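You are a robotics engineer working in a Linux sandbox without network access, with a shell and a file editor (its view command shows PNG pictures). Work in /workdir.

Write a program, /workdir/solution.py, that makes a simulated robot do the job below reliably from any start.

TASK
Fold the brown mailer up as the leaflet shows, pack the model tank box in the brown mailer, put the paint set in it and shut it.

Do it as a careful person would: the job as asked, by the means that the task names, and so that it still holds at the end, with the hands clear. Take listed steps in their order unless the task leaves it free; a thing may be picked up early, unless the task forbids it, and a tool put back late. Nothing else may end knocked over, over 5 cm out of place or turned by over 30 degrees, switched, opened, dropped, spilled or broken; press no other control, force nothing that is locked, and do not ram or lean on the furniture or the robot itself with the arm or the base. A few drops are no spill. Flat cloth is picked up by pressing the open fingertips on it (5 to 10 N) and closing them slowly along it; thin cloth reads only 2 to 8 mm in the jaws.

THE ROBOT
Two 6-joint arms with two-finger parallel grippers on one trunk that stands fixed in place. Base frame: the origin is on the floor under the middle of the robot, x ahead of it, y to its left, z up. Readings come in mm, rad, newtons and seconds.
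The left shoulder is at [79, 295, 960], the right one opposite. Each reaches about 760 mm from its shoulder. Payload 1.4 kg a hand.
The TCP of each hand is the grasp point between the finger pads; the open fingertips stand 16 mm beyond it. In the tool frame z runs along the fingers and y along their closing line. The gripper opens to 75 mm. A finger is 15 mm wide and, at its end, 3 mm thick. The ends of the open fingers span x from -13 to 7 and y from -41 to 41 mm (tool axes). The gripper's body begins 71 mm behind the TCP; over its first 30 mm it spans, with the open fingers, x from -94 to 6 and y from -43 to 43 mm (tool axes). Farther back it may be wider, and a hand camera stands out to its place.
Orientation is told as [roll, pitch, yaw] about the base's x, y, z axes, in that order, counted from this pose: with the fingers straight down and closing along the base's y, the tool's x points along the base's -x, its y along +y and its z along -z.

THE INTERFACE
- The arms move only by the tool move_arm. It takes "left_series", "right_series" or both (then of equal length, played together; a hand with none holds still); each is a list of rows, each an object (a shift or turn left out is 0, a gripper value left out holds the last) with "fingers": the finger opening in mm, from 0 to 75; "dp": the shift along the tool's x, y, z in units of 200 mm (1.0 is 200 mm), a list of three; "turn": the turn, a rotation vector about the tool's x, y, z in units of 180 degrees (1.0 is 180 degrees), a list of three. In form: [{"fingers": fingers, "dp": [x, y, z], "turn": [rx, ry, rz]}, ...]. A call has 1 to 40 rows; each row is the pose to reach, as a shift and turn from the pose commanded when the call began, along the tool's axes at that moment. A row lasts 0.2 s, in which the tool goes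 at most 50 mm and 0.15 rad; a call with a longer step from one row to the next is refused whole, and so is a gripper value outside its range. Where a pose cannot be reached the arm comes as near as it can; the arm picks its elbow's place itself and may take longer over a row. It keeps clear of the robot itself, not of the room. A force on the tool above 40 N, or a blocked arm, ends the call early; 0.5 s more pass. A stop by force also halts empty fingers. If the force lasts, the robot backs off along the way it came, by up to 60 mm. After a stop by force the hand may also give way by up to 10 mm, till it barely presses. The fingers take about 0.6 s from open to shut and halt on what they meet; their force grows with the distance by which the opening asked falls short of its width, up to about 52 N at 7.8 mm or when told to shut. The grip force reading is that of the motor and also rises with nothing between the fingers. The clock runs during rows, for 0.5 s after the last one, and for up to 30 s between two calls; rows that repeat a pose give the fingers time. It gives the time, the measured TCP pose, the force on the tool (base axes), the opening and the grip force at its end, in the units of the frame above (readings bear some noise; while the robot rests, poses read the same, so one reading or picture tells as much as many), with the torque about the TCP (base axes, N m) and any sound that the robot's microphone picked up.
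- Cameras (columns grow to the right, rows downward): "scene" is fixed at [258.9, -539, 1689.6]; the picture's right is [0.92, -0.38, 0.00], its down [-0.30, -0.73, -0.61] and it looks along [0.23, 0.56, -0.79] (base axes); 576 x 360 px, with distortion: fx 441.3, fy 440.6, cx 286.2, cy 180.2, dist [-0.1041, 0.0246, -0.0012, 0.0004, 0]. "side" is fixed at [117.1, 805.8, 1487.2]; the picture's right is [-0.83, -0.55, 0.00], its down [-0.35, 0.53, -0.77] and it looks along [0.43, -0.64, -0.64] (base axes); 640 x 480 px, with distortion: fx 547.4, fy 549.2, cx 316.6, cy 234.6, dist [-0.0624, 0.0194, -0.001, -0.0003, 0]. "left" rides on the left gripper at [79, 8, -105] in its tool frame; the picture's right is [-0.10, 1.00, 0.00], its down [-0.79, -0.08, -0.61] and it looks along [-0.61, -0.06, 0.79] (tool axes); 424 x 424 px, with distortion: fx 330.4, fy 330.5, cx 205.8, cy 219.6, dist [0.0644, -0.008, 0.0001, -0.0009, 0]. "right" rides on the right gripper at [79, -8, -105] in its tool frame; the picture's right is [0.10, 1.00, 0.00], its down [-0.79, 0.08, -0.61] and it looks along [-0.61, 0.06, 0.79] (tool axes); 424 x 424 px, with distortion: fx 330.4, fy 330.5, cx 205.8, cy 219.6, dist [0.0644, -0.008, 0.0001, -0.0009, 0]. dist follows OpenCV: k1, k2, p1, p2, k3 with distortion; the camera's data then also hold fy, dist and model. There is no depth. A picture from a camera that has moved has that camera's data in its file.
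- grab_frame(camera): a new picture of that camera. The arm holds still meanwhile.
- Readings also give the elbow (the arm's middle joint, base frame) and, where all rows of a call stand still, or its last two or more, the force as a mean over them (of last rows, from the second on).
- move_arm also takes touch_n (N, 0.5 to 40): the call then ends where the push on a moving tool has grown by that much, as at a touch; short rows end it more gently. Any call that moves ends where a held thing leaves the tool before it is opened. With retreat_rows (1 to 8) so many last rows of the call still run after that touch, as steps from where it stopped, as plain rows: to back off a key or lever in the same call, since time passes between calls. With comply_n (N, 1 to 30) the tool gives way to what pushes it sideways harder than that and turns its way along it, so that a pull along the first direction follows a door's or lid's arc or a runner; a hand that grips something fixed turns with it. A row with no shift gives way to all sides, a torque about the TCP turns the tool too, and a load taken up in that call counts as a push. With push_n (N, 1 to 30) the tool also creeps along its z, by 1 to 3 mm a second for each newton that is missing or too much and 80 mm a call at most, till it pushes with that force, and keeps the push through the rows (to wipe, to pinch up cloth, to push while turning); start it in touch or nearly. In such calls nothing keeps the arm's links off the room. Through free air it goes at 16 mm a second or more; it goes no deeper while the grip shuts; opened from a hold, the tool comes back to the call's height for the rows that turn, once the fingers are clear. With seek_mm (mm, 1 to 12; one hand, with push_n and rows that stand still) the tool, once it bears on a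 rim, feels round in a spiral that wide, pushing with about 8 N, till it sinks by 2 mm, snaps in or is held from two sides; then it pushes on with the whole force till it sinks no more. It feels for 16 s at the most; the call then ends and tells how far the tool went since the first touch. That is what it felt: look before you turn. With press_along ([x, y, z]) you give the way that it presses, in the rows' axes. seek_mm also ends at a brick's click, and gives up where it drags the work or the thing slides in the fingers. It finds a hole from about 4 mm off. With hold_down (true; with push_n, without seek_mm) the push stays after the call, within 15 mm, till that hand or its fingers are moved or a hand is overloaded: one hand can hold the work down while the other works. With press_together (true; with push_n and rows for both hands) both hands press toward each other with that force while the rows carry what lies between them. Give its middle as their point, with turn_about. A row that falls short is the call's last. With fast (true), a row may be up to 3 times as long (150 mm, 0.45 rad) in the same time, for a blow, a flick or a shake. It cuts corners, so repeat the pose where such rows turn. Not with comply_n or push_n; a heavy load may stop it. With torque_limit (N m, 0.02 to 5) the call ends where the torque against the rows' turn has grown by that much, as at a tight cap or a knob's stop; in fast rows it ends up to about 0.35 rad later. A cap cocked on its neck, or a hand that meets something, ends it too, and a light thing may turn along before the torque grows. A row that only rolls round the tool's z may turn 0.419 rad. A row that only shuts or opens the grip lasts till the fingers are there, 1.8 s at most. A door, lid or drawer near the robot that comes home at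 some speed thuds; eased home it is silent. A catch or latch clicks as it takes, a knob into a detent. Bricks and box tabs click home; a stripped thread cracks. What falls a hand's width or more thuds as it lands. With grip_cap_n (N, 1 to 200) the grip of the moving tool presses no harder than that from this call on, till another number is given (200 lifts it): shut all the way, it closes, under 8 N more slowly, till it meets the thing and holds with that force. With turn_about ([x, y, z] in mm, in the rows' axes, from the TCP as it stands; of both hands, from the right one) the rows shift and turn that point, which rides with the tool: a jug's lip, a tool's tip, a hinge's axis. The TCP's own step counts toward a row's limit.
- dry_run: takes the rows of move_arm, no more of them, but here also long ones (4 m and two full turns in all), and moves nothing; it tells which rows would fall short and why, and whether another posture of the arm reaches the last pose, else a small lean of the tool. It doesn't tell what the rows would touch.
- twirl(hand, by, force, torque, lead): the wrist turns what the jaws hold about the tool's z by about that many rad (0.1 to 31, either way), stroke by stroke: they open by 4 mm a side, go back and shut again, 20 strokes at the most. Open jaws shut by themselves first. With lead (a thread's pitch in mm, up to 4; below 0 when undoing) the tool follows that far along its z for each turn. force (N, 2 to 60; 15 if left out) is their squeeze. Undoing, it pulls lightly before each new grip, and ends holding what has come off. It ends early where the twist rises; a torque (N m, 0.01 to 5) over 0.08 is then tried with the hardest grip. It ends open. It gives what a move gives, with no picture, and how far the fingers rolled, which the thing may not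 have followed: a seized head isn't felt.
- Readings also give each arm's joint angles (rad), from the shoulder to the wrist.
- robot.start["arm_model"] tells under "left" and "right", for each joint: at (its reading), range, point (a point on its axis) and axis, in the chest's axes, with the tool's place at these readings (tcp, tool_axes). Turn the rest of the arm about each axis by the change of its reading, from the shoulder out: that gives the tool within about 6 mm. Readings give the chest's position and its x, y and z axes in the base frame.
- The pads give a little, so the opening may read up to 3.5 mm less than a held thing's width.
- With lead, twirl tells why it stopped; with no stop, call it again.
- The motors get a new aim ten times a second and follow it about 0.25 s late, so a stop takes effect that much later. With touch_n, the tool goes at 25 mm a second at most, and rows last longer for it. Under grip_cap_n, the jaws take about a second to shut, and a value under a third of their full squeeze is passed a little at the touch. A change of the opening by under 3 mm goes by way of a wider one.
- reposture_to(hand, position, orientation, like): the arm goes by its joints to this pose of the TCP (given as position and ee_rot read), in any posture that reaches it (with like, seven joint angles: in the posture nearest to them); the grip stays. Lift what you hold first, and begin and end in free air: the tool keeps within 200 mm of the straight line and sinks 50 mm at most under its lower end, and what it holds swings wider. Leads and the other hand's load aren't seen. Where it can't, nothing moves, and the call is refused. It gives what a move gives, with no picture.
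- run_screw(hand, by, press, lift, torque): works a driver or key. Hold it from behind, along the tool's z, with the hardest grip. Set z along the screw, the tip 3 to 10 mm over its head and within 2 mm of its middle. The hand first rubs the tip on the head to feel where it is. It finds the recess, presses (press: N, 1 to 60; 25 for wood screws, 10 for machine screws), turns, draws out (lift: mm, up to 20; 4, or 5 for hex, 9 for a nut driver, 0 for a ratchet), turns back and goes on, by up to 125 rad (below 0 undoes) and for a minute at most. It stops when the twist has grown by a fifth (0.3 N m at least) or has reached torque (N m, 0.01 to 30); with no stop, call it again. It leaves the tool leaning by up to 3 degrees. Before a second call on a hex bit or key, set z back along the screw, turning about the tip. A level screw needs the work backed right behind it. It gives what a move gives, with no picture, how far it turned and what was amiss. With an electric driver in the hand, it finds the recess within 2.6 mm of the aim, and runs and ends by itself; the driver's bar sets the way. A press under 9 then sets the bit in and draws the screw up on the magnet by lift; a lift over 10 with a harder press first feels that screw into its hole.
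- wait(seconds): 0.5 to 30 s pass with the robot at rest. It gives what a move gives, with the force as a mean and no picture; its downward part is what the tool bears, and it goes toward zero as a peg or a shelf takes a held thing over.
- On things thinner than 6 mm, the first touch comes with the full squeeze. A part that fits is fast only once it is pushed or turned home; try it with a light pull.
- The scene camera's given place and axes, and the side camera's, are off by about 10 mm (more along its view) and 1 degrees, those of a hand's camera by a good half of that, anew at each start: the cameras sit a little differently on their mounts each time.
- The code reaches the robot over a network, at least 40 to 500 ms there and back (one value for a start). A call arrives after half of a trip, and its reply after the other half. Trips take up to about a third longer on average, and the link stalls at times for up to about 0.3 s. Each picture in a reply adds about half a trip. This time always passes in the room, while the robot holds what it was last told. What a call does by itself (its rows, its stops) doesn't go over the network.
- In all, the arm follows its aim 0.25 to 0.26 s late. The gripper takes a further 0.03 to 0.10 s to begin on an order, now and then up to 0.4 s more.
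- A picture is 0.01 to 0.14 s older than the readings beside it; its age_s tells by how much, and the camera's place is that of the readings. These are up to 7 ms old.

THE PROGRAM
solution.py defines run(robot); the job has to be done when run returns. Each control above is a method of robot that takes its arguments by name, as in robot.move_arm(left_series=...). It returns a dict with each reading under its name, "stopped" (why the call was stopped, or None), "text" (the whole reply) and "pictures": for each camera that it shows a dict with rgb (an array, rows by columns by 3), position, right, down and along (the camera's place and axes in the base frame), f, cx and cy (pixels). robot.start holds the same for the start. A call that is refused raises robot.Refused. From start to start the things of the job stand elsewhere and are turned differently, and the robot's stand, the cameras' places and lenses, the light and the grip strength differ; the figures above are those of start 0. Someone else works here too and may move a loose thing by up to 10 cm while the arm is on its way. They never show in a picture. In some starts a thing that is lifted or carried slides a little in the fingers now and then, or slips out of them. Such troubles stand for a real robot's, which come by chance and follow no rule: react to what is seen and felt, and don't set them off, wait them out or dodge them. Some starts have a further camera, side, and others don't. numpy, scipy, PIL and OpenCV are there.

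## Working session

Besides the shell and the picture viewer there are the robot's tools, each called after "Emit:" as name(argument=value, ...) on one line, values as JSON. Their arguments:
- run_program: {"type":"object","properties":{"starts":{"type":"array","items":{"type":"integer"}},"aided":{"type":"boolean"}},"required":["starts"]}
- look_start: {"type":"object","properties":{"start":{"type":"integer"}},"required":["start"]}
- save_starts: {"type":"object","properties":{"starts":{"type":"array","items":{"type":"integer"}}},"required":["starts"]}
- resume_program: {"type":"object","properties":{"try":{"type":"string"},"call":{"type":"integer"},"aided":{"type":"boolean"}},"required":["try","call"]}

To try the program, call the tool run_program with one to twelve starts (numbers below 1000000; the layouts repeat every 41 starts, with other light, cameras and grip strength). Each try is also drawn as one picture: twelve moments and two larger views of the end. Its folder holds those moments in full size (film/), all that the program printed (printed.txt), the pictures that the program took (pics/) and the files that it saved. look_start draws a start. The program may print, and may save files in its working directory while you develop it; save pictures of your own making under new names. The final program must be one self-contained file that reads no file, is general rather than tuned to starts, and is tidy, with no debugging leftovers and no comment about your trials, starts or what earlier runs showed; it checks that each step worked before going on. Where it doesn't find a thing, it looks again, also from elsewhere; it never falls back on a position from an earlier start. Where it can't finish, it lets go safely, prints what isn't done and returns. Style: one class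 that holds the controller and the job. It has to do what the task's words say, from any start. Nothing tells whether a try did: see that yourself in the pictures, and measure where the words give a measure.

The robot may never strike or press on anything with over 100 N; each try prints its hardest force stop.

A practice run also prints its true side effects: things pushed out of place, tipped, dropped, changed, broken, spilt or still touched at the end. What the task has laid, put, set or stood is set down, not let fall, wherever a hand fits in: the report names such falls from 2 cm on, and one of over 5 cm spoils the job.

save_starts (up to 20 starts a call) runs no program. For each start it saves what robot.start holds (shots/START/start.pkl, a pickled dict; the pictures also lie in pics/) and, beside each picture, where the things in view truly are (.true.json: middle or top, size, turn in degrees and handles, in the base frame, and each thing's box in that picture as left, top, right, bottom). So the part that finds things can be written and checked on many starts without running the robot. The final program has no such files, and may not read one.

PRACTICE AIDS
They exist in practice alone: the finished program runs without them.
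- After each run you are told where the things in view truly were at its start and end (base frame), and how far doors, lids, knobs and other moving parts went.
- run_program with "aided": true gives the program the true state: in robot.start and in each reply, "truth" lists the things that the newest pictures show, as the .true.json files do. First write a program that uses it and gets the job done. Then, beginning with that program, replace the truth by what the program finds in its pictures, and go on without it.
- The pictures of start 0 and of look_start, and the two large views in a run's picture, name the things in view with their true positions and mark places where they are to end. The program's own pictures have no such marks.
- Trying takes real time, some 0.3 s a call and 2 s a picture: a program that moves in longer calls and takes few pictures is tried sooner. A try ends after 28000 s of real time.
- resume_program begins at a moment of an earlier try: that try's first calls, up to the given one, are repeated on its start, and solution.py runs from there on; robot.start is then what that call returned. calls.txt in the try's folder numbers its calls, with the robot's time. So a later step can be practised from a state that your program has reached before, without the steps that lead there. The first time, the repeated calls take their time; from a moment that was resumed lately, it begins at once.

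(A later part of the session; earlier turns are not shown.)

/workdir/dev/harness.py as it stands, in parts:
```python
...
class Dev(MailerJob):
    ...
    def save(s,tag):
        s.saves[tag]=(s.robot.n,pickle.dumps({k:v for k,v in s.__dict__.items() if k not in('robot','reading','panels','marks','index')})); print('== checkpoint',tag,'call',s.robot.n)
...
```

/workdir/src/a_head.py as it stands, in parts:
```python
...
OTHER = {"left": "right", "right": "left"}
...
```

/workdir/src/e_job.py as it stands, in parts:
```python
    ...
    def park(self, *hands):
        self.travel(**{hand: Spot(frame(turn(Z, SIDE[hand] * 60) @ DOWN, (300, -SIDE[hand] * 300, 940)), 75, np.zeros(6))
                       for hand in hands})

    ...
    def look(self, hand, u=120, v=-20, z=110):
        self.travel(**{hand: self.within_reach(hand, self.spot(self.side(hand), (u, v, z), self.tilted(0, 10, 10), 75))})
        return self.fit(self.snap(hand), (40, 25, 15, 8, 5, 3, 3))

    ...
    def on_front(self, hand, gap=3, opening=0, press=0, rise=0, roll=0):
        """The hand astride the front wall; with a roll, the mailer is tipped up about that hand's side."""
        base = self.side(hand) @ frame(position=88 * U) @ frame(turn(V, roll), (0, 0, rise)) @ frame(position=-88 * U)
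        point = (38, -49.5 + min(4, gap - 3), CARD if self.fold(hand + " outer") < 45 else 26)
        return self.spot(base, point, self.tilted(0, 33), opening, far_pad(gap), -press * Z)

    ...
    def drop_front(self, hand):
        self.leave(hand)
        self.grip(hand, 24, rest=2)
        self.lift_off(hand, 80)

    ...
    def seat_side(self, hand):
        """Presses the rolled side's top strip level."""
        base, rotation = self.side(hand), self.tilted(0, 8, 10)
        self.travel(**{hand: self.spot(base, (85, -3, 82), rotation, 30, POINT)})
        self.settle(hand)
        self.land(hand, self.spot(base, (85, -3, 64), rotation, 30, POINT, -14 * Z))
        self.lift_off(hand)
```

```bash
cd /workdir && cat src/d_see.py src/z_tail.py dev/harness.py dev/common.py dev/t1.py dev/go.sh dev/mk.py dev/p.sh
```

```text
    # ------------------------------------------------------------------ seeing

    def snap(self, camera):
        return self.prepare(camera, self.robot.grab_frame(camera=camera)["pictures"][camera])

    def prepare(self, camera, picture):
        axes = Rotation.from_matrix(np.array([picture[key] for key in ("right", "down", "along")]).T).as_matrix()
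        shot = {"camera": camera, "pose": frame(axes, picture["position"]), "rgb": picture["rgb"],
                "focal": np.array([picture["f"], picture.get("fy", picture["f"])]),
                "centre": np.array([picture["cx"], picture["cy"]]), "dist": np.array(picture.get("dist", np.zeros(5)))}
        if camera in HANDS:
            shot.update(joints=self.read_joints(camera), opening=self.opening[camera],
                        pose=inverse(self.read_pose(camera)) @ shot["pose"])
        colour = gaussian_filter(picture["rgb"].astype(np.float32), (0.7, 0.7, 0))
        red, green, blue = colour.transpose(2, 0, 1)
        shot.update(red=red, brown=red - blue, card=(red - blue > 0.28 * red) & (green > 0.6 * red) & (red > 45))
        return shot

    def camera_pose(self, shot):
        """The camera's true pose, and how each of its unknowns would move it (turn, shift at the origin)."""
        camera, twists = shot["camera"], np.zeros((len(self.state), 6))
        pose = shot["pose"]
        if camera in HANDS:
            tool, axes, points = self.true_chain(camera, shot["joints"])
            twists[ZERO[camera]] = np.c_[axes, np.cross(points, axes)]
            pose = tool @ pose
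        for where in (MOUNT[camera], WOBBLE):
            pose = pose @ screw(self.state[where])
            axes = pose[:3, :3].T
            twists[where] = np.block([[axes, np.cross(pose[:3, 3], axes)], [np.zeros((3, 3)), axes]])
        return pose, twists

    @staticmethod
    def project(shot, pose, points):
        local = carry(inverse(pose), points)
        x, y = (local[..., k] / np.maximum(local[..., 2], 1.0) for k in (0, 1))
        k1, k2, p1, p2, _ = shot["dist"]
        r2 = np.minimum(x * x + y * y, 1.5)
        radial = 1 + k1 * r2 + k2 * r2 * r2
        return np.stack([x * radial + 2 * p1 * x * y + p2 * (r2 + 2 * x * x),
                         y * radial + 2 * p2 * x * y + p1 * (r2 + 2 * y * y)], -1) * shot["focal"] + shot["centre"]

    @staticmethod
    def sample(image, pixels):
        return map_coordinates(image, [pixels[..., 1], pixels[..., 0]], order=1, mode="nearest")

    def learn_fingertips(self, shot):
        """Finds the two open fingertips in a hand's picture, which tells where its camera sits."""
        where, level = MOUNT[shot["camera"]], np.median(shot["red"][shot["card"]]) if shot["card"].any() else 150
        tips = np.array([(6.0, side * (shot["opening"] / 2 + 1.4), 14.0) for side in (-1, 1)])

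        def pixels(mount):
            return self.project(shot, shot["pose"] @ screw(mount), tips)

        for k, guess in enumerate(pixels(self.state[where])):
            left, top = np.maximum(guess.astype(int) - (35, 40), 0)
            window = cv2.resize(shot["red"][top:top + 90, left:left + 70], None, fx=4, fy=4, interpolation=cv2.INTER_CUBIC)
            finger = np.percentile(window[-60:], 10)
            dark = cv2.morphologyEx((window < (finger + level) / 2).astype(np.uint8), cv2.MORPH_OPEN, np.ones((7, 7)))
            labels = cv2.connectedComponents(dark)[1]
            rows, columns = np.nonzero((labels == np.bincount(labels[-1], dark[-1]).argmax()) & (dark > 0))
            if len(rows) < 2000 or rows.min() < 8 or np.ptp(columns[rows < rows.min() + 28]) > 50:
                continue
            seen = np.array([columns[rows < rows.min() + 8].mean() - 1.5, rows.min() - 2]) / 4 + (left, top)
            now = pixels(self.state[where])[k]
            slope = np.zeros((2, len(self.state)))
            slope[:, where] = np.array([(pixels(self.state[where] + d)[k] - now) / 1e-4 for d in 1e-4 * np.eye(6)]).T
            doubt = slope @ self.spread @ slope.T + 0.7 ** 2 * np.eye(2)
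            if (seen - now) @ np.linalg.solve(doubt, seen - now) < 20:
                gain = self.spread @ slope.T @ np.linalg.inv(doubt)
                self.state += gain @ (seen - now)
                self.spread -= gain @ slope @ self.spread

    def place_marks(self, eye, chosen=slice(None)):
        """The marks in the base frame, on the face that is turned to the eye, with their directions out and along."""
        poses = self.panel_poses()[self.marks["panel"][chosen]]
        points = np.einsum("nij,nj->ni", poses[:, :3, :3], self.marks["point"][chosen]) + poses[:, :3, 3]
        out, face = np.einsum("nij,nj->ni", poses[:, :3, :3], self.marks["out"][chosen]), poses[:, :3, 2]
        face = face * np.sign(((eye - points) * face).sum(1))[:, None]
        return points + face * CARD / 2, out, face

    def hidden(self, eye, points):
        """Which points some panel hides from the eye."""
        hidden = np.zeros(len(points), bool)
        for panel, pose in zip(self.panels, self.panel_poses()):
            start, ends = carry(inverse(pose), eye), carry(inverse(pose), points)
            part = (CARD / 2 - start[2]) / (ends[:, 2] - start[2] + 1e-9)
            hits = start[:2] + part[:, None] * (ends[:, :2] - start[:2])
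            hidden |= (part > 0) & (part < 1) & ((hits @ panel.normals.T - panel.limits).max(1) < 0)
        return hidden

    def find_edges(self, shot, reach):
        """Looks across each mark in view for its edge; gives the marks, the edges' pixels and their normals."""
        pose = self.camera_pose(shot)[0]
        points, out, face = self.place_marks(pose[:3, 3])
        pixels = self.project(shot, pose, points)
        normals = unit((self.project(shot, pose, points + np.cross(face, out)) - pixels) @ [[0, -1], [1, 0]])
        normals *= np.sign(((self.project(shot, pose, points + out) - pixels) * normals).sum(1))[:, None]
        size = np.array(shot["red"].shape[::-1])
        seen = ((points - pose[:3, 3]) @ pose[:3, 2] > 30) & (np.abs(pixels - size / 2) < size / 2 - 3).all(1)
        chosen = np.nonzero(seen & ~self.hidden(pose[:3, 3], points))[0]
        steps = np.arange(-reach - 8, reach + 8.01, 0.5)
        lines = pixels[chosen, None] + normals[chosen, None] * steps[:, None]
        inside = (np.abs(lines - size / 2) < size / 2 - 3).all(-1)
        brown, red = self.sample(shot["brown"], lines), self.sample(shot["red"], lines)
        level = np.median(shot["brown"][shot["card"]]) if shot["card"].any() else 50.0
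        score = -2 * gaussian_filter1d(brown, 1.5, order=1, axis=1) / level
        score *= (np.roll(brown, 8, 1) > 0.6 * level) & (np.roll(brown, -12, 1) < 0.5 * level) & (np.roll(red, -14, 1) > 75)
        valley = 150 * gaussian_filter1d(np.log(red + 1), 4, order=2, axis=1) * (brown.min(1) > 0.55 * level)[:, None]
        score = np.where(self.marks["crease"][chosen, None], valley * (reach <= 8), score)
        score *= (np.abs(steps) <= reach) & np.roll(inside, -14, 1) & np.roll(inside, 8, 1)
        best = (score * (1 - 0.3 * np.abs(steps) / reach)).argmax(1).clip(1, len(steps) - 2)
        before, peak, after = (score[np.arange(len(best)), best + k] for k in (-1, 0, 1))
        offsets = steps[best] + 0.5 * np.clip(0.5 * (before - after) / (before - 2 * peak + after - 1e-9), -0.5, 0.5)
        found = (peak > 0.08) & (np.abs(offsets) < reach - 0.3)
        chosen = chosen[found]
        return chosen, pixels[chosen] + normals[chosen] * offsets[found, None], normals[chosen]

    def edge_errors(self, shot, chosen, edges, normals):
        """How far the marks lie from their edges (pixels), and how that changes with the state."""
        pose, twists = self.camera_pose(shot)
        points = self.place_marks(pose[:3, 3], chosen)[0]
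        pixels = self.project(shot, pose, points)
        slopes = np.stack([((self.project(shot, pose, points + 0.01 * axis) - pixels) * normals).sum(1) / 0.01
                           for axis in np.eye(3)], 1)
        poses = self.panel_poses()
        axes = np.array([poses[0][:3, 0], poses[0][:3, 1], Z])
        twists = -twists
        twists[POSE] = np.block([[axes, np.cross(poses[0][:3, 3], axes)], [np.zeros((3, 3)), np.eye(3)]])
        for k, (panel, link) in enumerate(zip(self.panels[1:], poses[1:]), FOLDS.start):
            axis = link[:3, :3] @ panel.axis
            twists[k] = np.r_[axis, np.cross(carry(link, panel.pivot), axis)]
        jacobian = np.c_[np.cross(points, slopes), slopes] @ twists.T
        jacobian[:, FOLDS] *= self.marks["moved"][chosen]
        return ((pixels - edges) * normals).sum(1), jacobian

    def fit(self, shot, reaches):
        """Draws the state towards the edges in the picture; gives the number of marks that then lie on an edge."""
        self.restart(WOBBLE, 0, [0.004] * 3 + [0.9] * 3)
        prior, knowledge = self.state.copy(), np.linalg.inv(self.spread)
        for reach in reaches:
            edges, scale = self.find_edges(shot, reach), max(0.8, reach / 4)
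            for _ in range(3):
                errors, jacobian = self.edge_errors(shot, *edges)
                weights = 1 / (scale ** 2 + errors ** 2)
                curvature = knowledge + jacobian.T @ (jacobian * weights[:, None])
                self.state -= np.linalg.solve(curvature, jacobian.T @ (errors * weights) + knowledge @ (self.state - prior))
        self.spread = np.linalg.inv(curvature)
        return int((np.abs(errors) < 1.2).sum())


def run(robot):
    MailerJob(robot).run()

import pickle,base64,zlib,time,traceback,sys
np.set_printoptions(precision=1,suppress=True,linewidth=220)
TN={'front':'front wall','back':'back wall','lid':'lid','tuck':'tuck flap'}
for _h in HANDS: TN.update({f'{_h} {a}':f'{_h} {b}' for a,b in(('front ear','front ear'),('back ear','back ear'),('outer','outer wall'),('top','wall top'),('inner','inner wall'),('wing','lid wing'))})
def short(n): return ''.join(w[0] for w in n.split()) if ' ' in n else n
READ=[]; WATCH={}
class Spy:
    def __init__(s,robot,n=0): s.r=robot; s.n=n; s.start=robot.start; s.Refused=robot.Refused; s.truth=robot.start.get('truth',[])
    def __getattr__(s,k):
        def f(**kw):
            r=getattr(s.r,k)(**kw); s.n+=1; k=='reposture_to' and print('  reposture',s.n); s.truth=r.get('truth',s.truth); READ.append((s.n,k,{a:b for a,b in r.items() if a not in('pictures','truth')}))
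            for l in r['text'].split('\n'):
                if k!='grab_frame' and k!='dry_run' and (not l.startswith(('left_','right_','chest','clock','stopped: no','stopped: None')) and 'joints allow' not in l and 'stops so far' not in l and l.strip()): print('  TXT',s.n,l[:200])
            return r
        return f
class Dev(MailerJob):
    log=[]; saves={}; bias=(2,2.5); last={}; cheat=True
    def T(s): return {t['name'].replace('brown mailer ',''):t for t in s.robot.truth}
    def now(s):
        T=s.T(); m=T.get('brown mailer'); v={short(n):T[t]['now'] for n,t in TN.items() if t in T}
        if m: v.update(x=m['centre'][0],y=m['centre'][1],yaw=m['yaw'],tilt=m['tilt'])
        return v
    def st(s,tag='',cam=None,full=False):
        if MOCK: return
        for c in ([cam] if isinstance(cam,str) else cam or []): s.snap(c)
        v=s.now(); ch={k:x for k,x in v.items() if abs(x-(0 if full else s.last.get(k,0)))>1.4}; s.last.update(ch)
        print(f"[{s.robot.n} t{s.reading['clock']:.0f}]",tag,' '.join(f"{k}={x:.0f}" for k,x in ch.items()))
    def sync(s,doubt=2):
        if MOCK: return
        T=s.T(); m=T.get('brown mailer')
        if m: s.place(frame(turn(Z,m['yaw']),np.add(m['centre'],(*s.bias,0))),doubt)
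        for n,t in TN.items():
            if t in T: s.expect(n,T[t]['now'],.5)
    def tipstr(s,h):
        B=inverse(s.side(h)); p=carry(B@s.tool(h),TIP); w=carry(B@s.here(h).pose,TIP); f=lambda x:','.join(f'{y:.0f}' for y in x)
        return f"{h[0]}({f(p)}) m({f(p-w)}) F({f(B[:3,:3]@s.reading[h+'_contact_force'])}) g{s.reading[h+'_opening']:.1f}/{s.reading[h+'_grip_force']:.0f}"
    def caller(s):
        return [f for f in traceback.extract_stack()[:-2] if f.name not in('move','land','leave','lift_off','grip','<listcomp>','spot')][-1]
    def move(s,pace=30.0,rest=0,cap=None,**paths):
        c=s.caller(); w=WATCH.get(c.name)
        if MOCK or not w or traceback.extract_stack()[-2].name in('leave','land'): return MailerJob.move(s,pace,rest,cap,**paths)
        paths={h:[p] if isinstance(p,Spot) else p for h,p in paths.items()}; N=max(map(len,paths.values())); step,cam=w
        for k in range(0,N,step):
            MailerJob.move(s,pace,rest if k+step>=N else 0,cap,**{h:p[k:k+step] or p[-1:] for h,p in paths.items()})
            s.st(f"{c.name[:9]}:{c.lineno}.{min(N,k+step)} "+' '.join(s.tipstr(h) for h in paths),cam or next(iter(paths)))
    def look(s,hand,u=120,v=-20,z=110):
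        if not s.cheat: return MailerJob.look(s,hand,u,v,z)
        s.travel(**{hand:s.within_reach(hand,s.spot(s.side(hand),(u,v,z),s.tilted(0,10,10),75))}); s.st('LOOK '+s.caller().name,hand); s.sync(); return True
    def snap(s,camera):
        shot=MailerJob.snap(s,camera); r=s.reading
        s.log.append(dict(n=s.robot.n,camera=camera,shot={k:v for k,v in shot.items() if k in('camera','pose','rgb','focal','centre','dist','joints','opening')},truth=s.robot.truth,state=s.state.copy(),spread=s.spread.copy(),opening=dict(s.opening),joints=dict(s.joints),read={h:s.read_joints(h) for h in HANDS},bias=s.bias,where=[f.name for f in traceback.extract_stack()[-6:-1]]))
        return shot
    def need(s,ok):
        if not ok: raise Trouble('need')
    def resync(s):
        if MOCK: return
        for h in HANDS:
            P=s.aim[h]
            if P[2,3]>785 and not s.wrench[h].any() and s.opening[h]>30:
                s.reading=s.robot.reposture_to(hand=h,position=P[:3,3].tolist(),orientation=Rotation.from_matrix(P[:3,:3]@DOWN).as_euler('xyz').tolist(),like=s.reading[h+'_joint angles'])
    def save(s,tag):
        s.saves[tag]=(s.robot.n,pickle.dumps({k:v for k,v in s.__dict__.items() if k not in('robot','reading','panels','marks','index')})); print('== checkpoint',tag,'call',s.robot.n)
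def run(robot):
    d=Dev(Spy(robot)); t=time.time()
    if STATE: d.__dict__.update(pickle.loads(zlib.decompress(base64.b64decode(STATE)))); d.robot.n=CALL; d.resync()
    try: script(d)
    except Trouble as e: print('TROUBLE',e); print(''.join(traceback.format_tb(e.__traceback__)[1:4])); d.st('at trouble',HANDS,True)
    finally:
        if not MOCK: pickle.dump(d.saves,open('saves.pkl','wb')); pickle.dump(READ,open('read.pkl','wb')); pickle.dump((d.log,robot.start.get('arm_model')),open('log.pkl','wb')); print('real s',round(time.time()-t))
WATCH.update(lift_back=(9,None),press_back=(3,None),roll_side=(2,None),nudge_back=(3,None))
import os
CFG=eval(os.environ.get('CFG','(359,-21,-83,175)'))
def bring(d,T):
    for k in range(2):
        h=d.drag(T); d.look(h); d.park(h)
        if MOCK or np.linalg.norm(rotvec(d.box()[:3,:3]@T[:3,:3].T))<.08: break
def front(d,pry=True):
    h='right' if d.lane<0 else 'left'
    for k in range(4*pry):
        try: d.pry_front(h)
        except Trouble as e: print(e); d.grip(h,75,200,2); d.lift_off(h)
        if MOCK: d.expect('front',12+10*k,5)
        d.st('rest',h); d.sync()
        if d.fold('front')>17: break
    d.save('pried')
    d.swing_front(h,d.site(-100 if h=='right' else -92,358,60)); d.look('right'); d.park('left','right'); d.save('front')
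    if d.fold('front')<50: raise Trouble('front')
def wing(d):
    d.hold_front('left'); d.carry_to('left',d.site(-100,358,60)); d.look('right'); d.take_wing(); d.drop_front('left'); d.st('','left'); d.sync()
    d.lift_back(); d.look('right'); d.save('lifted')
def back(d):
    d.press_back(19); d.look('right'); d.save('back')
    if d.fold('back')<70: raise Trouble('back')
def sides(d,hs=('right','left')):
    for h in hs:
        d.hold_front(OTHER[h]); d.carry_to(OTHER[h],d.site(-90,372,65)); d.look(h); d.save('held'+h[0])
        d.fold_ears(h); d.look(h); d.save('ears'+h[0])
        if h=='right': d.nudge_back(); d.look(h)
        d.roll_side(h); d.look(h); d.save('side'+h[0]); d.need(d.fold(h+' outer')>80); d.seat_side(h); d.look(h); d.drop_front(OTHER[h]); d.park(OTHER[h])
def script(d):
    if MOCK: d.place(frame(turn(Z,CFG[2]),(*CFG[:2],750)),20)
    d.sync(20); d.mark_room(CFG[3]); m=None if MOCK else d.T()['brown mailer']['centre']; d.calibrate()
    if m: d.bias=tuple(d.state[POSE][3:5]-m[:2]); print('bias',np.array(d.bias))
    d.park('left','right'); bring(d,d.site(-90,388,60)); d.save('placed')
    front(d); wing(d); back(d); sides(d)
cd /workdir; python dev/mk.py "$@" && python dev/mock.py 2>&1| cut -c1-130 | grep -E "TROUB|Error|File|cannot|room-|room1?[0-9] |ARM-|ARM1?[0-9] |J.:[0-9] |BODY [a-z]*:-"
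"mk.py script [run tag] -> solution.py"
import sys,glob,pickle,zlib,base64
src=''.join(open(f).read() for f in sorted(glob.glob('/workdir/src/[a-y]_*.py')))
if sys.argv[1]=='final': open('/workdir/solution.py','w').write(src+open('/workdir/src/z_tail.py').read()); sys.exit()
st='STATE=None;CALL=0'
if len(sys.argv)>2:
    d=glob.glob(f'/workdir/runs/{sys.argv[2]}*')[0]; n,b=pickle.load(open(d+'/saves.pkl','rb'))[sys.argv[3]]; st=f"STATE={base64.b64encode(zlib.compress(b))!r};CALL={n}"; print('resume',d,n)
open('/workdir/solution.py','w').write(src+'\nMOCK=False;'+st+'\n'+open('/workdir/dev/harness.py').read()+open('/workdir/dev/common.py').read()+open(f'/workdir/dev/{sys.argv[1]}.py').read())
cat /workdir/runs/$1*/printed.txt | cut -c1-200 | sed 's/(\[[0-9., -]*\], [-0-9.]*, 0)//; s/np.float64//'
```

```bash
cd /workdir && cat dev/mock.py dev/scan.py dev/rd.py dev/mont.py; ls dev runs | head -150
```

```text
"offline dry run of solution.py with perfect arms: prints margins per call"
import sys,pickle,numpy as np,traceback
G={}; exec(compile(open('/workdir/solution.py').read().replace('MOCK=False','MOCK=True'),'solution.py','exec'),G); globals().update({k:v for k,v in G.items() if not k.startswith('__')})
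class Rb:
    class Refused(Exception): pass
    start=pickle.load(open('/workdir/shots/6/start.pkl','rb'))
def play(s,tracks,cap=None):
    N=len(next(iter(tracks.values()))); best={}; rep=[]
    for k in range(N):
        for h,t in tracks.items(): s.joints[h],s.opening[h],s.wrench[h]=t[k]
        for h in tracks:
            q=s.joints[h]; b=s.balls(h,q,s.opening[h]); g=s.gaps(h,q,s.opening[h]); e=s.arms[h]['range']; m=np.degrees(np.minimum(q-e[:,0],e[:,1]-q)); cg=s.card_gaps(b); nf=len(s.hull(h,0))-27
            B=best.setdefault(h,dict(j=np.full(6,999.),g=np.full(4,999.),c=np.full(17,999.),cb=np.full(17,999.),t=999))
            B['j']=np.minimum(B['j'],m); B['g']=np.minimum(B['g'],g); B['c']=np.minimum(B['c'],cg); B['cb']=np.minimum(B['cb'],s.card_gaps(b[nf:])); B['t']=min(B['t'],(b[nf:,2]-b[nf:,3]).min()-750)
    f=[x for x in traceback.extract_stack() if x.filename=='solution.py' and x.name not in('move','travel','grip','run','park')][-1]
    for h,B in best.items():
        j=B['j'].argmin(); nm=lambda c,t:','.join(f"{short(s.panels[i].name)}:{c[i]:.0f}" for i in np.argsort(c)[:4] if c[i]<t)
        print(f"{f.name}:{f.lineno} {h[0]} n{N} J{JOINTS[j]+1}:{B['j'][j]:.0f}",f"room{B['g'][2]:.0f}"*int(B['g'][2]<40),f"ARM{B['g'][3]:.0f}"*int(B['g'][3]<40),f"bodytable{B['t']:.0f}"*int(B['t']<25),'fing',nm(B['c'],6),'| BODY '+nm(B['cb'],14) if B['cb'].min()<14 else '')
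    s.reading=dict(s.reading); s.rows=getattr(s,'rows',0)+N+4
    for h in HANDS: s.reading[h+'_opening']=max(3,s.opening[h])
Dev.play=play; Dev.anchor=lambda s,h:None; Dev.settle=lambda s,*h:None; Dev.read_joints=lambda s,h:s.joints[h] if hasattr(s,'joints') and h in s.joints else MailerJob.read_joints(s,h)
Dev.snap=lambda s,c:None; Dev.fit=lambda s,*a,**k:200; Dev.learn_fingertips=lambda s,*a:None
if __name__=='__main__': G['run'](Rb())
import sys; sys.argv=['x']
exec(open('/workdir/dev/mock.py').read().split("if __name__")[0])
def job(x=400,y=0,yaw=-90,**folds):
    d=Dev(Spy(Rb())); d.place(frame(turn(Z,yaw),(x,y,750)),1)
    for h in HANDS: d.joints[h]=d.solve(h,frame(turn(Z,SIDE[h]*60)@DOWN,(300,-SIDE[h]*300,940)))[0]
    for k,v in folds.items():
        for n in d.index:
            if short(n)==k: d.expect(n,v,1)
    return d
def chk(d,h,s,cards=False):
    q,m=d.solve(h,s.pose); e=d.arms[h]['range']; mm=np.degrees(np.minimum(q-e[:,0],e[:,1]-q)); b=d.balls(h,q,s.opening); nf=len(d.hull(h,0))-27
    if m==-1: return 'NOIK'
    r=d.room_gap(b); t=(b[nf:,2]-b[nf:,3]).min()-750; cb=d.card_gaps(b[nf:])
    return f"J{JOINTS[mm.argmin()]+1}:{mm.min():.0f}"+f" room{r:.0f}"*int(r<40)+f" tab{t:.0f}"*int(t<25)+(f" {short(d.panels[cb.argmin()].name)}{cb.min():.0f}"*int(cb.min()<15))
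import pickle,sys,glob,numpy as np
R=pickle.load(open(glob.glob(f'/workdir/runs/{sys.argv[1]}*')[0]+'/read.pkl','rb')); a,b=map(int,sys.argv[2:4])
for n,k,r in R:
    if a<=n<=b and k!='grab_frame': print(n,*[f"| {np.round(r[h+'_position']).astype(int)} {np.degrees(r[h+'_ee_rot']).round(1)} F{np.round(r[h+'_contact_force']).astype(int)} g{r[h+'_opening']:.1f}/{r[h+'_grip_force']:.0f}" for h in(sys.argv[4:] or('left','right'))])
import sys,cv2,glob,numpy as np,os
# mont.py cols size files...
cols=int(sys.argv[1]); w=int(sys.argv[2]); fs=sys.argv[3:]
ims=[]
for f in fs:
    im=cv2.imread(f); im=cv2.resize(im,(w,int(round(im.shape[0]*w/im.shape[1]))),interpolation=cv2.INTER_CUBIC if w>im.shape[1] else cv2.INTER_AREA)
    cv2.putText(im,os.path.basename(f)[:-4],(3,14),0,0.5,(0,255,255),1); ims.append(im)
rows=[]
for i in range(0,len(ims),cols):
    g=ims[i:i+cols]; h=max(x.shape[0] for x in g)
    g=[np.pad(x,((0,h-x.shape[0]),(0,0),(0,0))) for x in g]
    while len(g)<cols: g.append(g[0]*0)
    rows.append(np.hstack(g))
cv2.imwrite('/tmp/m.png',np.vstack(rows))
dev:
cal.py
cal2.py
calfit.pkl
caps.npy
common.py
common_old.py
common_old2.py
e1.py
e10.py
e2.py
e3.py
e4.py
e5.py
e6.py
e7.py
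e8.py
e9.py
fing.py
fitc.py
flat.py
geom.py
go.sh
harness.py
kin.py
lay.pkl
lib0.py
mk.py
mock.py
mont.py
p.sh
rd.py
rect.py
rect2.py
s1.py
s10.py
s11.py
s12.py
s13.py
s14.py
s15.py
s16.py
s17.py
s18.py
s19.py
s2.py
s20.py
s21.py
s3.py
s4.py
s5.py
s6.py
s7.py
s8.py
s9.py
scan.py
survey.py
t1.py
t2.py
top.py
zoom.py

runs:
004_start6
005_start6
006_start6
007_start6
008_start6
009_start6
010_start6
011_start6
012_start6
013_start6
014_start6
015_start6
016_start6
017_start6
018_start6
019_start2
019_start20
019_start6
020_start6
021_start6
022_start6
023_start6
024_start6
025_start6
026_start6
027_start6
028_start6
029_start6
030_start6
031_start6
032_start6
033_start6
034_start6
035_start6
036_start6
037_start6
038_start6
039_start6
040_start6
041_start6
042_start6
043_start6
044_start6
045_start6
046_start6
047_start6
048_start6
049_start6
050_start6
051_start6
052_start6
053_start6
054_start6
055_start6
056_start6
057_start6
058_start6
059_start32
059_start6
060_start32
061_start32
062_start20
062_start32
062_start6
063_start20
063_start32
063_start6
```

```bash
cd /workdir && sed -i 's/return self.spot(base, point, self.tilted(0, 33), opening/return self.spot(base, point, self.tilted(0, 38), opening/' src/e_job.py && python - <<'E'
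s=open('dev/common.py').read()
s=s.replace("d.seat_side(h); d.look(h); d.drop_front(OTHER[h]); d.park(OTHER[h])","d.drop_front(OTHER[h]); d.park(OTHER[h]); d.seat_side(h); d.look(h); d.park(h); d.save('seat'+h[0])")
s=s.replace("WATCH.update(lift_back=(9,None),press_back=(3,None),roll_side=(2,None),nudge_back=(3,None))","WATCH.update(press_back=(3,None),roll_side=(2,None))")
open('dev/common.py','w').write(s)
E
sh dev/go.sh t1; echo ---; CFG="(400,-150,-83,300)" sh dev/go.sh t1; echo ---;  CFG="(400,120,-83,200)" sh dev/go.sh t1; python dev/mk.py t1
```

```text
stroke_ear:919 l n4 J6:48 room18   fing lbe:0 
---
calibrate:740 l n12 J5:17  ARM-38  fing  
calibrate:740 r n23 J5:14  ARM-38  fing  
calibrate:740 r n13 J7:9    fing  
swing_front:784 r n3 J4:20 room14   fing front:5 
swing_front:786 r n3 J4:21 room19   fing front:-0 
swing_front:787 r n10 J4:21 room19 ARM40  fing front:-3 
lift_back:829 r n17 J7:7    fing  
look:1027 r n16 J5:6    fing  
press_back:847 r n15 J5:6    fing  
nudge_back:865 r n15 J5:2    fing  
look:1027 r n15 J5:2    fing  
---
swing_front:784 l n3 J4:21 room16   fing front:5 
hold_down:679 l n14 J7:6    fing  
```

Emit:
run_program(starts=[6,32,20], aided=true)

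```text
start 6: the program ran to its end; ended at 503 s after 297 calls; force stops 0; side effects: none; picture: runs/064_start6/film.png
truly, at the start (base frame, mm): brown mailer middle [359.0, -21.0, 751.0], turned -83.0 degrees; model tank box middle [369.0, 354.0, 760.0], turned -59.0 degrees; brown mailer inside top [363.0, -20.0, 753.0], turned -83.0 degrees; paint set middle [631.0, -86.0, 758.0], turned -169.0 degrees; brown mailer left wall top middle [342.0, 131.0, 751.0], turned to -0.0 degrees (shut 90.0, open 0.0); brown mailer right front ear middle [292.0, -137.0, 751.0], turned to -0.0 degrees (shut 90.0, open 0.0); brown mailer left inner wall middle [338.0, 164.0, 751.0], turned to -0.0 degrees (shut 90.0, open 0.0); brown mailer left outer wall middle [346.0, 97.0, 751.0], turned to 0.0 degrees (shut 90.0, open 0.0); brown mailer right outer wall middle [373.0, -139.0, 751.0], turned to 0.0 degrees (shut 90.0, open 0.0); brown mailer left front ear middle [267.0, 77.0, 751.0], turned to -0.0 degrees (shut 90.0, open 0.0); brown mailer front wall middle [278.0, -30.0, 751.0], turned to 0.0 degrees (shut 90.0, open 0.0); brown mailer right wall top middle [377.0, -173.0, 751.0], turned to -0.0 degrees (shut 90.0, open 0.0); brown mailer right inner wall middle [381.0, -206.0, 751.0], turned to -0.0 degrees (shut 90.0, open 0.0); brown mailer left back ear middle [427.0, 95.0, 751.0], turned to 0.0 degrees (shut 90.0, open 0.0); brown mailer right back ear middle [452.0, -119.0, 751.0], turned to 0.0 degrees (shut 90.0, open 0.0); brown mailer back wall middle [441.0, -12.0, 751.0], turned to -0.0 degrees (shut 90.0, open 0.0)
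truly, at the end (base frame, mm): brown mailer middle [372.0, -30.0, 751.0], turned -94.0 degrees; model tank box middle [369.0, 354.0, 760.0], turned -59.0 degrees; brown mailer inside top [376.0, -31.0, 753.0], turned -94.0 degrees; paint set middle [672.0, -131.0, 758.0], turned -148.0 degrees; brown mailer right lid wing middle [427.0, -134.0, 862.0], turned to 4.8 degrees (shut 90.0, open 0.0); brown mailer right wall top middle [366.0, -115.0, 813.0], turned to 83.2 degrees (shut 90.0, open 0.0); brown mailer right front ear middle [337.0, -113.0, 781.0], turned to 89.4 degrees (shut 90.0, open 0.0); brown mailer right outer wall middle [366.0, -119.0, 782.0], turned to 89.6 degrees (shut 90.0, open 0.0); brown mailer right inner wall middle [366.0, -112.0, 784.0], turned to 96.0 degrees (shut 90.0, open 0.0); brown mailer right back ear middle [398.0, -118.0, 783.0], turned to 89.4 degrees (shut 90.0, open 0.0); brown mailer left lid wing middle [442.0, 64.0, 862.0], turned to 1.0 degrees (shut 90.0, open 0.0); brown mailer left wall top middle [378.0, 55.0, 813.0], turned to 88.6 degrees (shut 90.0, open 0.0); brown mailer left front ear middle [349.0, 57.0, 781.0], turned to 89.4 degrees (shut 90.0, open 0.0); brown mailer left outer wall middle [378.0, 58.0, 782.0], turned to 89.5 degrees (shut 90.0, open 0.0); brown mailer left inner wall middle [378.0, 51.0, 783.0], turned to 90.7 degrees (shut 90.0, open 0.0); brown mailer left back ear middle [410.0, 52.0, 783.0], turned to 89.5 degrees (shut 90.0, open 0.0)
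truly, parts that move: brown mailer left wall top turns from 90 (shut) to 0 (open) degrees: -0 at the start, -0.4 to 90.4 on the way, 88.6 at the end; brown mailer right front ear turns from 90 (shut) to 0 (open) degrees: -0 at the start, -1.3 to 166.9 on the way, 89.4 at the end; brown mailer left inner wall turns from 90 (shut) to 0 (open) degrees: -0 at the start, -0 to 111.6 on the way, 90.7 at the end; brown mailer left outer wall turns from 90 (shut) to 0 (open) degrees: 0 at the start, 0 to 90.4 on the way, 89.5 at the end; brown mailer right outer wall turns from 90 (shut) to 0 (open) degrees: 0 at the start, 0 to 90.4 on the way, 89.6 at the end; brown mailer left front ear turns from 90 (shut) to 0 (open) degrees: -0 at the start, -1.2 to 168 on the way, 89.4 at the end; brown mailer front wall turns from 90 (shut) to 0 (open) degrees: 0 at the start, 0 to 131 on the way, 90 at the end; brown mailer right wall top turns from 90 (shut) to 0 (open) degrees: -0 at the start, -0 to 84.6 on the way, 83.2 at the end

== checkpoint back call 139
[153 t243] LOOK sides front=89 back=77 x=376 yaw=-91
== checkpoint heldr call 153
[160 t268] LOOK fold_ears back=81 rbe=55
[174 t299] LOOK sides back=71 rfe=88 rbe=87
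== checkpoint earsr call 174
[178 t316] LOOK sides back=83 x=374
[181 t323] roll_side:947.1 r(229,-11,5) m(-1,-3,-1) F(1,0,2) g0.0/38 l(35,-50,13) m(1,1,1) F(-1,1,-0) g2.1/52 lo=3 tilt=3
[185 t327] roll_side:949.1 r(211,-7,6) m(5,1,-0) F(4,0,-1) g0.0/38 back=82 x=377
[189 t331] roll_side:958.2 r(166,-6,81) m(3,2,1) F(2,1,-2) g0.0/38 lo=1 ro=40 rt=9 ri=8 tilt=0
[191 t334] roll_side:958.4 r(77,-8,103) m(8,-0,-1) F(5,-2,-1) g0.0/38 rfe=90 rbe=90 ro=90
[193 t335] roll_side:958.6 r(90,-8,65) m(9,0,2) F(2,-1,6) g69.9/0 rt=76 ri=23
[195 t337] roll_side:960.2 r(68,-2,34) m(-2,6,4) F(-1,-1,4) g42.7/1 rt=80 ri=54
[197 t339] roll_side:960.4 r(72,-3,19) m(-3,5,5) F(1,-1,3) g32.1/1 rt=85 ri=70
[199 t341] roll_side:961.2 r(84,-2,18) m(-1,6,8) F(-1,2,3) g8.2/52 rt=68 ri=112
  TXT 201 heard: click
[202 t345] roll_side:963.2 r(84,-3,14) m(-0,5,9) F(1,-2,17) g9.4/10 rt=80 ri=100
[204 t346] roll_side:963.3 r(85,-2,9) m(0,6,4) F(0,-2,16) g9.3/11 
[209 t355] LOOK sides 
== checkpoint sider call 209
[219 t370] LOOK sides front=87 rt=84 ri=96 x=380 y=-35 yaw=-93
== checkpoint seatr call 220
[234 t390] LOOK sides front=90 x=373 y=-25
== checkpoint heldl call 234
[242 t417] LOOK fold_ears lbe=56
[255 t446] LOOK sides lfe=89 lbe=90 x=371 y=-27
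== checkpoint earsl call 255
[258 t454] roll_side:947.1 l(229,-12,5) m(-1,-4,-1) F(2,-0,1) g0.0/40 r(40,-53,32) m(3,-2,-3) F(-1,1,-2) g2.5/52 x=369 y=-30 tilt=4
[262 t457] roll_side:949.1 l(205,-10,6) m(-1,-2,-0) F(1,1,-0) g0.0/40 
[266 t462] roll_side:958.2 l(165,-8,78) m(1,-0,-2) F(1,-0,-2) g0.0/40 lo=39 lt=8 li=7 x=373 tilt=0
[268 t464] roll_side:958.4 l(76,-7,101) m(7,1,-3) F(6,-3,-1) g0.0/41 lfe=90 lo=90 lt=12 li=10
[270 t466] roll_side:958.6 l(84,-8,63) m(3,-0,-0) F(2,-0,5) g69.8/0 lt=86 li=12
[272 t468] roll_side:960.2 l(69,-2,37) m(-1,6,7) F(-1,0,4) g42.7/1 back=83 lt=90 li=42
[274 t470] roll_side:960.4 l(74,-4,18) m(-1,4,4) F(-0,-0,4) g32.3/1 li=65
[276 t473] roll_side:961.2 l(84,-2,18) m(-1,6,7) F(-2,2,3) g8.6/52 lt=68 li=112 y=-32
  TXT 278 heard: click
[279 t476] roll_side:963.2 l(84,-4,14) m(-1,4,8) F(2,-3,16) g9.0/10 lt=81 li=99
[281 t477] roll_side:963.3 l(84,-5,7) m(-1,3,1) F(2,-2,16) g9.0/10 lt=83 li=98
[286 t486] LOOK sides 
== checkpoint sidel call 286
[296 t500] LOOK sides lt=89 li=91 y=-30
== checkpoint seatl call 297
real s 988

start 32: the program ran to its end; ended at 456 s after 280 calls; force stops 0; side effects: mailer front is still touched; mailer right inner is still touched; picture: runs/064_start32/film.png
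truly, at the start (base frame, mm): brown mailer middle [367.0, -10.0, 751.0], turned -92.0 degrees; model tank box middle [440.0, 268.0, 760.0], turned -35.0 degrees; paint set middle [568.0, -231.0, 758.0], turned -57.0 degrees; brown mailer right inner wall middle [359.0, -196.0, 751.0], turned to -0.0 degrees (shut 90.0, open 0.0); brown mailer left inner wall middle [375.0, 176.0, 751.0], turned to -0.0 degrees (shut 90.0, open 0.0); brown mailer right wall top middle [360.0, -163.0, 751.0], turned to -0.0 degrees (shut 90.0, open 0.0); brown mailer left wall top middle [373.0, 143.0, 751.0], turned to -0.0 degrees (shut 90.0, open 0.0); brown mailer right outer wall middle [361.0, -129.0, 751.0], turned to -0.0 degrees (shut 90.0, open 0.0); brown mailer right front ear middle [281.0, -114.0, 751.0], turned to -0.0 degrees (shut 90.0, open 0.0); brown mailer left front ear middle [291.0, 101.0, 751.0], turned to -0.0 degrees (shut 90.0, open 0.0); brown mailer left outer wall middle [372.0, 109.0, 751.0], turned to -0.0 degrees (shut 90.0, open 0.0); brown mailer right back ear middle [442.0, -121.0, 751.0], turned to 0.0 degrees (shut 90.0, open 0.0)
truly, at the end (base frame, mm): brown mailer middle [385.0, -10.0, 751.0], turned -93.0 degrees; model tank box middle [440.0, 268.0, 760.0], turned -35.0 degrees; brown mailer inside top [389.0, -10.0, 753.0], turned -93.0 degrees; paint set middle [569.0, -230.0, 758.0], turned -58.0 degrees; brown mailer front wall middle [334.0, -7.0, 782.0], turned to 89.8 degrees (shut 90.0, open 0.0); brown mailer right front ear middle [351.0, -94.0, 781.0], turned to 87.5 degrees (shut 90.0, open 0.0); brown mailer right outer wall middle [379.0, -122.0, 771.0], turned to 39.4 degrees (shut 90.0, open 0.0); brown mailer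 right inner wall middle [379.0, -122.0, 814.0], turned to 64.0 degrees (shut 90.0, open 0.0); brown mailer left front ear middle [361.0, 77.0, 781.0], turned to 89.0 degrees (shut 90.0, open 0.0); brown mailer right back ear middle [425.0, -98.0, 788.0], turned to 88.9 degrees (shut 90.0, open 0.0); brown mailer right wall top middle [377.0, -145.0, 794.0], turned to 41.1 degrees (shut 90.0, open 0.0); brown mailer left back ear middle [436.0, 77.0, 788.0], turned to 77.5 degrees (shut 90.0, open 0.0); brown mailer back wall middle [451.0, -14.0, 779.0], turned to 62.3 degrees (shut 90.0, open 0.0); brown mailer left outer wall middle [392.0, 109.0, 752.0], turned to 0.1 degrees (shut 90.0, open 0.0); brown mailer left lid wing middle [493.0, 83.0, 850.0], turned to 1.0 degrees (shut 90.0, open 0.0); brown mailer left wall top middle [394.0, 143.0, 752.0], turned to -0.1 degrees (shut 90.0, open 0.0)
truly, parts that move: brown mailer right inner wall turns from 90 (shut) to 0 (open) degrees: -0 at the start, -0 to 111.3 on the way, 64 at the end; brown mailer left inner wall turns from 90 (shut) to 0 (open) degrees: -0 at the start, -0 to 0.5 on the way, -0 at the end; brown mailer right wall top turns from 90 (shut) to 0 (open) degrees: -0 at the start, -0.1 to 76 on the way, 41.1 at the end; brown mailer left wall top turns from 90 (shut) to 0 (open) degrees: -0 at the start, -0.4 to 1.1 on the way, -0.1 at the end; brown mailer right outer wall turns from 90 (shut) to 0 (open) degrees: -0 at the start, -0 to 90.4 on the way, 39.4 at the end; brown mailer right front ear turns from 90 (shut) to 0 (open) degrees: -0 at the start, -1.3 to 165 on the way, 87.5 at the end; brown mailer left front ear turns from 90 (shut) to 0 (open) degrees: -0 at the start, -1.4 to 168.3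 on the way, 89 at the end; brown mailer left outer wall turns from 90 (shut) to 0 (open) degrees: -0 at the start, -0 to 3 on the way, 0.1 at the end
78) m(3,2,-2) F(2,1,-4) g0.1/44 front=90 lo=1 ro=39 rt=9 ri=8 tilt=0
[184 t313] roll_side:958.4 r(77,-8,101) m(8,1,-3) F(5,-2,-0) g0.1/43 rfe=90 ro=90 rt=10
[186 t315] roll_side:958.6 r(82,-8,64) m(1,0,1) F(1,-0,4) g69.2/0 rt=71 ri=29
[188 t316] roll_side:960.2 r(67,-2,32) m(-3,6,2) F(2,-2,3) g42.7/1 rt=74 ri=63 y=-19
[190 t318] roll_side:960.4 r(72,-3,18) m(-3,5,4) F(1,-3,3) g32.7/0 rt=76 ri=80
[192 t320] roll_side:961.2 r(84,-3,14) m(-1,5,4) F(-2,1,-0) g8.4/57 rt=69 ri=111
[195 t323] roll_side:963.2 r(84,-4,8) m(-1,4,3) F(0,-2,14) g9.6/12 rt=71 ri=110
[197 t324] roll_side:963.3 r(84,-4,5) m(-1,4,-0) F(-0,-1,16) g9.3/10 
[202 t333] LOOK sides 
== checkpoint sider call 202
[214 t349] LOOK sides front=66 back=77 rfe=88 ro=52 rt=41 ri=64 x=382
== checkpoint seatr call 215
[227 t366] LOOK sides front=90 ro=42 x=376 y=-17
== checkpoint heldl call 227
[234 t389] LOOK fold_ears back=67 lbe=52
[248 t419] LOOK sides back=61 lfe=89 lbe=78
== checkpoint earsl call 248
[251 t426] roll_side:947.1 l(229,-9,5) m(-1,-1,-1) F(0,0,0) g0.1/42 r(26,-48,28) m(-8,3,16) F(3,-1,14) g2.0/57 ro=38 ri=67 x=381 y=-15
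[254 t428] roll_side:949.1 l(217,-2,7) m(11,6,2) F(7,0,-0) g0.1/42 yaw=-94
[258 t433] roll_side:958.2 l(162,-10,81) m(-1,-2,1) F(1,1,-0) g0.1/42 ri=64 x=384 y=-11
[260 t435] roll_side:958.4 l(67,-9,104) m(-3,-1,-0) F(3,-3,0) g0.1/42 
[262 t437] roll_side:958.6 l(82,-12,59) m(2,-3,-4) F(2,0,1) g70.3/0 
[264 t438] roll_side:960.2 l(70,-8,30) m(0,0,-0) F(0,0,1) g42.4/0 
[266 t440] roll_side:960.4 l(75,-11,13) m(-0,-3,-2) F(-0,-0,1) g32.2/0 
[268 t442] roll_side:961.2 l(85,-11,10) m(1,-3,-1) F(-2,1,-1) g1.8/56 lfe=91
[271 t445] roll_side:963.2 l(86,-12,7) m(2,-4,1) F(0,-2,14) g2.7/10 
[273 t446] roll_side:963.3 l(86,-12,6) m(1,-4,0) F(2,-2,16) g2.7/10 
[278 t456] LOOK sides lfe=89
== checkpoint sidel call 278
TROUBLE need
  File "solution.py", line 1084, in script
    front(d); wing(d); back(d); sides(d)
                                ~~~~~^^^
  File "solution.py", line 1078, in sides
    d.roll_side(h); d.look(h); d.save('side'+h[0]); d.need(d.fold(h+' outer')>80); d.drop_front(OTHER[h]); d.park(OTHER[h]); d.seat_side(h); d.look(h); d.park(h); d.save('seat'+h[0])
                                                    ~~~~~~^^^^^^^^^^^^^^^^^^^^^^^
  File "solution.py", line 1033, in need
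    if not ok: raise Trouble('need')
               ^^^^^^^^^^^^^^^^^^^^^

[280 t456] at trouble front=90 back=62 lfe=89 lbe=78 rfe=88 rbe=89 ro=39 rt=41 ri=64 x=385 y=-10 yaw=-93
real s 913

start 20: the program ran to its end; ended at 502 s after 301 calls; force stops 0; side effects: none; picture: runs/064_start20/film.png
truly, at the start (base frame, mm): brown mailer middle [353.0, 33.0, 751.0], turned -95.0 degrees; model tank box middle [427.0, 425.0, 760.0], turned -105.0 degrees; brown mailer inside top [357.0, 32.0, 753.0], turned -95.0 degrees; paint set middle [647.0, -105.0, 758.0], turned 141.0 degrees; brown mailer right inner wall middle [336.0, -152.0, 751.0], turned to -0.0 degrees (shut 90.0, open 0.0); brown mailer right wall top middle [339.0, -119.0, 751.0], turned to -0.0 degrees (shut 90.0, open 0.0); brown mailer left inner wall middle [371.0, 218.0, 751.0], turned to -0.0 degrees (shut 90.0, open 0.0); brown mailer right outer wall middle [342.0, -86.0, 751.0], turned to -0.0 degrees (shut 90.0, open 0.0); brown mailer left wall top middle [368.0, 185.0, 751.0], turned to -0.0 degrees (shut 90.0, open 0.0); brown mailer right front ear middle [263.0, -67.0, 751.0], turned to -0.0 degrees (shut 90.0, open 0.0); brown mailer left front ear middle [283.0, 147.0, 751.0], turned to -0.0 degrees (shut 90.0, open 0.0); brown mailer right back ear middle [423.0, -82.0, 751.0], turned to 0.0 degrees (shut 90.0, open 0.0); brown mailer left outer wall middle [365.0, 151.0, 751.0], turned to -0.0 degrees (shut 90.0, open 0.0)
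truly, at the end (base frame, mm): brown mailer middle [373.0, 26.0, 751.0], turned -91.0 degrees; model tank box middle [427.0, 425.0, 760.0], turned -105.0 degrees; brown mailer inside top [377.0, 26.0, 753.0], turned -91.0 degrees; paint set middle [650.0, -122.0, 758.0], turned 150.0 degrees; brown mailer left lid wing middle [436.0, 125.0, 862.0], turned to 1.0 degrees (shut 90.0, open 0.0); brown mailer left wall top middle [374.0, 111.0, 813.0], turned to 86.7 degrees (shut 90.0, open 0.0); brown mailer left outer wall middle [374.0, 115.0, 782.0], turned to 89.5 degrees (shut 90.0, open 0.0); brown mailer left inner wall middle [374.0, 108.0, 783.0], turned to 92.6 degrees (shut 90.0, open 0.0); brown mailer left back ear middle [406.0, 111.0, 783.0], turned to 89.5 degrees (shut 90.0, open 0.0); brown mailer right lid wing middle [433.0, -74.0, 862.0], turned to 1.9 degrees (shut 90.0, open 0.0); brown mailer right wall top middle [372.0, -59.0, 813.0], turned to 84.2 degrees (shut 90.0, open 0.0); brown mailer right front ear middle [343.0, -58.0, 781.0], turned to 89.4 degrees (shut 90.0, open 0.0); brown mailer right outer wall middle [372.0, -62.0, 782.0], turned to 89.5 degrees (shut 90.0, open 0.0); brown mailer right inner wall middle [372.0, -55.0, 784.0], turned to 95.1 degrees (shut 90.0, open 0.0); brown mailer tuck flap middle [443.0, 25.0, 938.0], turned to -0.9 degrees (shut 90.0, open 0.0); brown mailer right back ear middle [404.0, -59.0, 783.0], turned to 89.4 degrees (shut 90.0, open 0.0)
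truly, parts that move: brown mailer right inner wall turns from 90 (shut) to 0 (open) degrees: -0 at the start, -0 to 112.1 on the way, 95.1 at the end; brown mailer right wall top turns from 90 (shut) to 0 (open) degrees: -0 at the start, -0 to 84.8 on the way, 84.2 at the end; brown mailer left inner wall turns from 90 (shut) to 0 (open) degrees: -0 at the start, -0 to 111.5 on the way, 92.6 at the end; brown mailer right outer wall turns from 90 (shut) to 0 (open) degrees: -0 at the start, -0.5 to 90.4 on the way, 89.5 at the end; brown mailer left wall top turns from 90 (shut) to 0 (open) degrees: -0 at the start, -0.4 to 92.6 on the way, 86.7 at the end; brown mailer right front ear turns from 90 (shut) to 0 (open) degrees: -0 at the start, -1.2 to 167 on the way, 89.4 at the end; brown mailer left front ear turns from 90 (shut) to 0 (open) degrees: -0 at the start, -1.1 to 167.8 on the way, 89.4 at the end; brown mailer right back ear turns from 90 (shut) to 0 (open) degrees: 0 at the start, -31.1 to 170.9 on the way, 89.4 at the end
eckpoint back call 140
[154 t243] LOOK sides front=89 back=80 x=375 yaw=-89
== checkpoint heldr call 154
[161 t269] LOOK fold_ears rbe=54
[175 t300] LOOK sides back=71 rfe=88 rbe=88 x=373
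== checkpoint earsr call 175
[179 t317] LOOK sides back=84
[182 t324] roll_side:947.1 r(230,-12,3) m(-0,-4,-3) F(0,-2,2) g0.0/36 l(37,-52,12) m(2,-1,0) F(-1,-2,-1) g2.1/51 lo=3 tilt=3
[186 t328] roll_side:949.1 r(212,-6,5) m(6,2,-1) F(2,1,1) g0.0/36 back=82 y=32
[190 t332] roll_side:958.2 r(165,-6,81) m(2,2,1) F(1,-0,-2) g0.0/36 front=91 lo=1 ro=41 rt=9 ri=8 x=376 tilt=0
[192 t335] roll_side:958.4 r(78,-8,102) m(9,0,-2) F(5,-4,0) g0.0/36 rfe=90 rbe=90 ro=90 rt=11
[194 t336] roll_side:958.6 r(86,-8,65) m(6,-0,2) F(4,-1,5) g69.7/0 rt=78 ri=21
[196 t338] roll_side:960.2 r(68,-3,36) m(-2,5,5) F(-0,1,3) g43.0/1 rt=83 ri=50
[198 t340] roll_side:960.4 r(73,-3,20) m(-2,5,6) F(-0,-1,3) g32.5/1 rt=85 ri=70
[200 t342] roll_side:961.2 r(84,-3,19) m(-0,5,8) F(-2,1,4) g8.4/51 rt=68 ri=112
  TXT 202 heard: click
[203 t346] roll_side:963.2 r(85,-3,9) m(-0,5,3) F(0,-0,13) g9.1/10 rt=81 ri=99
[205 t347] roll_side:963.3 r(85,-3,6) m(0,5,0) F(1,-0,14) g9.1/10 
[210 t356] LOOK sides 
== checkpoint sider call 210
[222 t371] LOOK sides front=86 rt=84 ri=95 y=26
== checkpoint seatr call 223
[236 t390] LOOK sides front=90 x=373 y=31
== checkpoint heldl call 236
[244 t416] LOOK fold_ears lbe=56
[257 t446] LOOK sides lfe=89 lbe=90 x=371
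== checkpoint earsl call 257
[260 t453] roll_side:947.1 l(230,-12,6) m(-0,-4,0) F(1,-1,2) g0.0/39 r(38,-52,32) m(2,-1,-2) F(-2,1,-2) g2.0/52 y=28 tilt=4
[264 t456] roll_side:949.1 l(205,-11,7) m(-1,-3,1) F(1,1,-2) g0.0/40 
[268 t460] roll_side:958.2 l(165,-9,81) m(1,-1,0) F(1,2,-4) g0.0/39 lo=40 lt=8 li=8 x=373 y=25 yaw=-91 tilt=0
[270 t463] roll_side:958.4 l(77,-9,102) m(8,-1,-2) F(4,-2,1) g0.0/39 lo=90 lt=11
[272 t464] roll_side:958.6 l(80,-10,64) m(-0,-1,1) F(2,-1,4) g70.0/1 lt=83 li=12
[274 t467] roll_side:960.2 l(68,-4,35) m(-2,4,5) F(1,-1,3) g42.4/1 back=84 lbe=93 lt=91 li=44
[276 t468] roll_side:960.4 l(73,-4,19) m(-2,4,5) F(-0,-0,3) g32.2/1 lbe=89 lo=89 lt=93 li=63
[278 t471] roll_side:961.2 l(84,-3,18) m(-1,5,7) F(-2,-1,3) g8.7/23 lt=69 li=112
[281 t474] roll_side:963.2 l(84,-5,16) m(-1,3,10) F(2,-4,19) g8.8/23 lt=71 li=109
[283 t475] roll_side:963.3 l(84,-4,15) m(-1,4,10) F(2,-4,22) g8.7/23 lt=73 li=107
[288 t484] LOOK sides li=105
== checkpoint sidel call 288
  TXT 296 heard: click
[300 t500] LOOK sides lt=87 li=93
== checkpoint seatl call 301
real s 985
```

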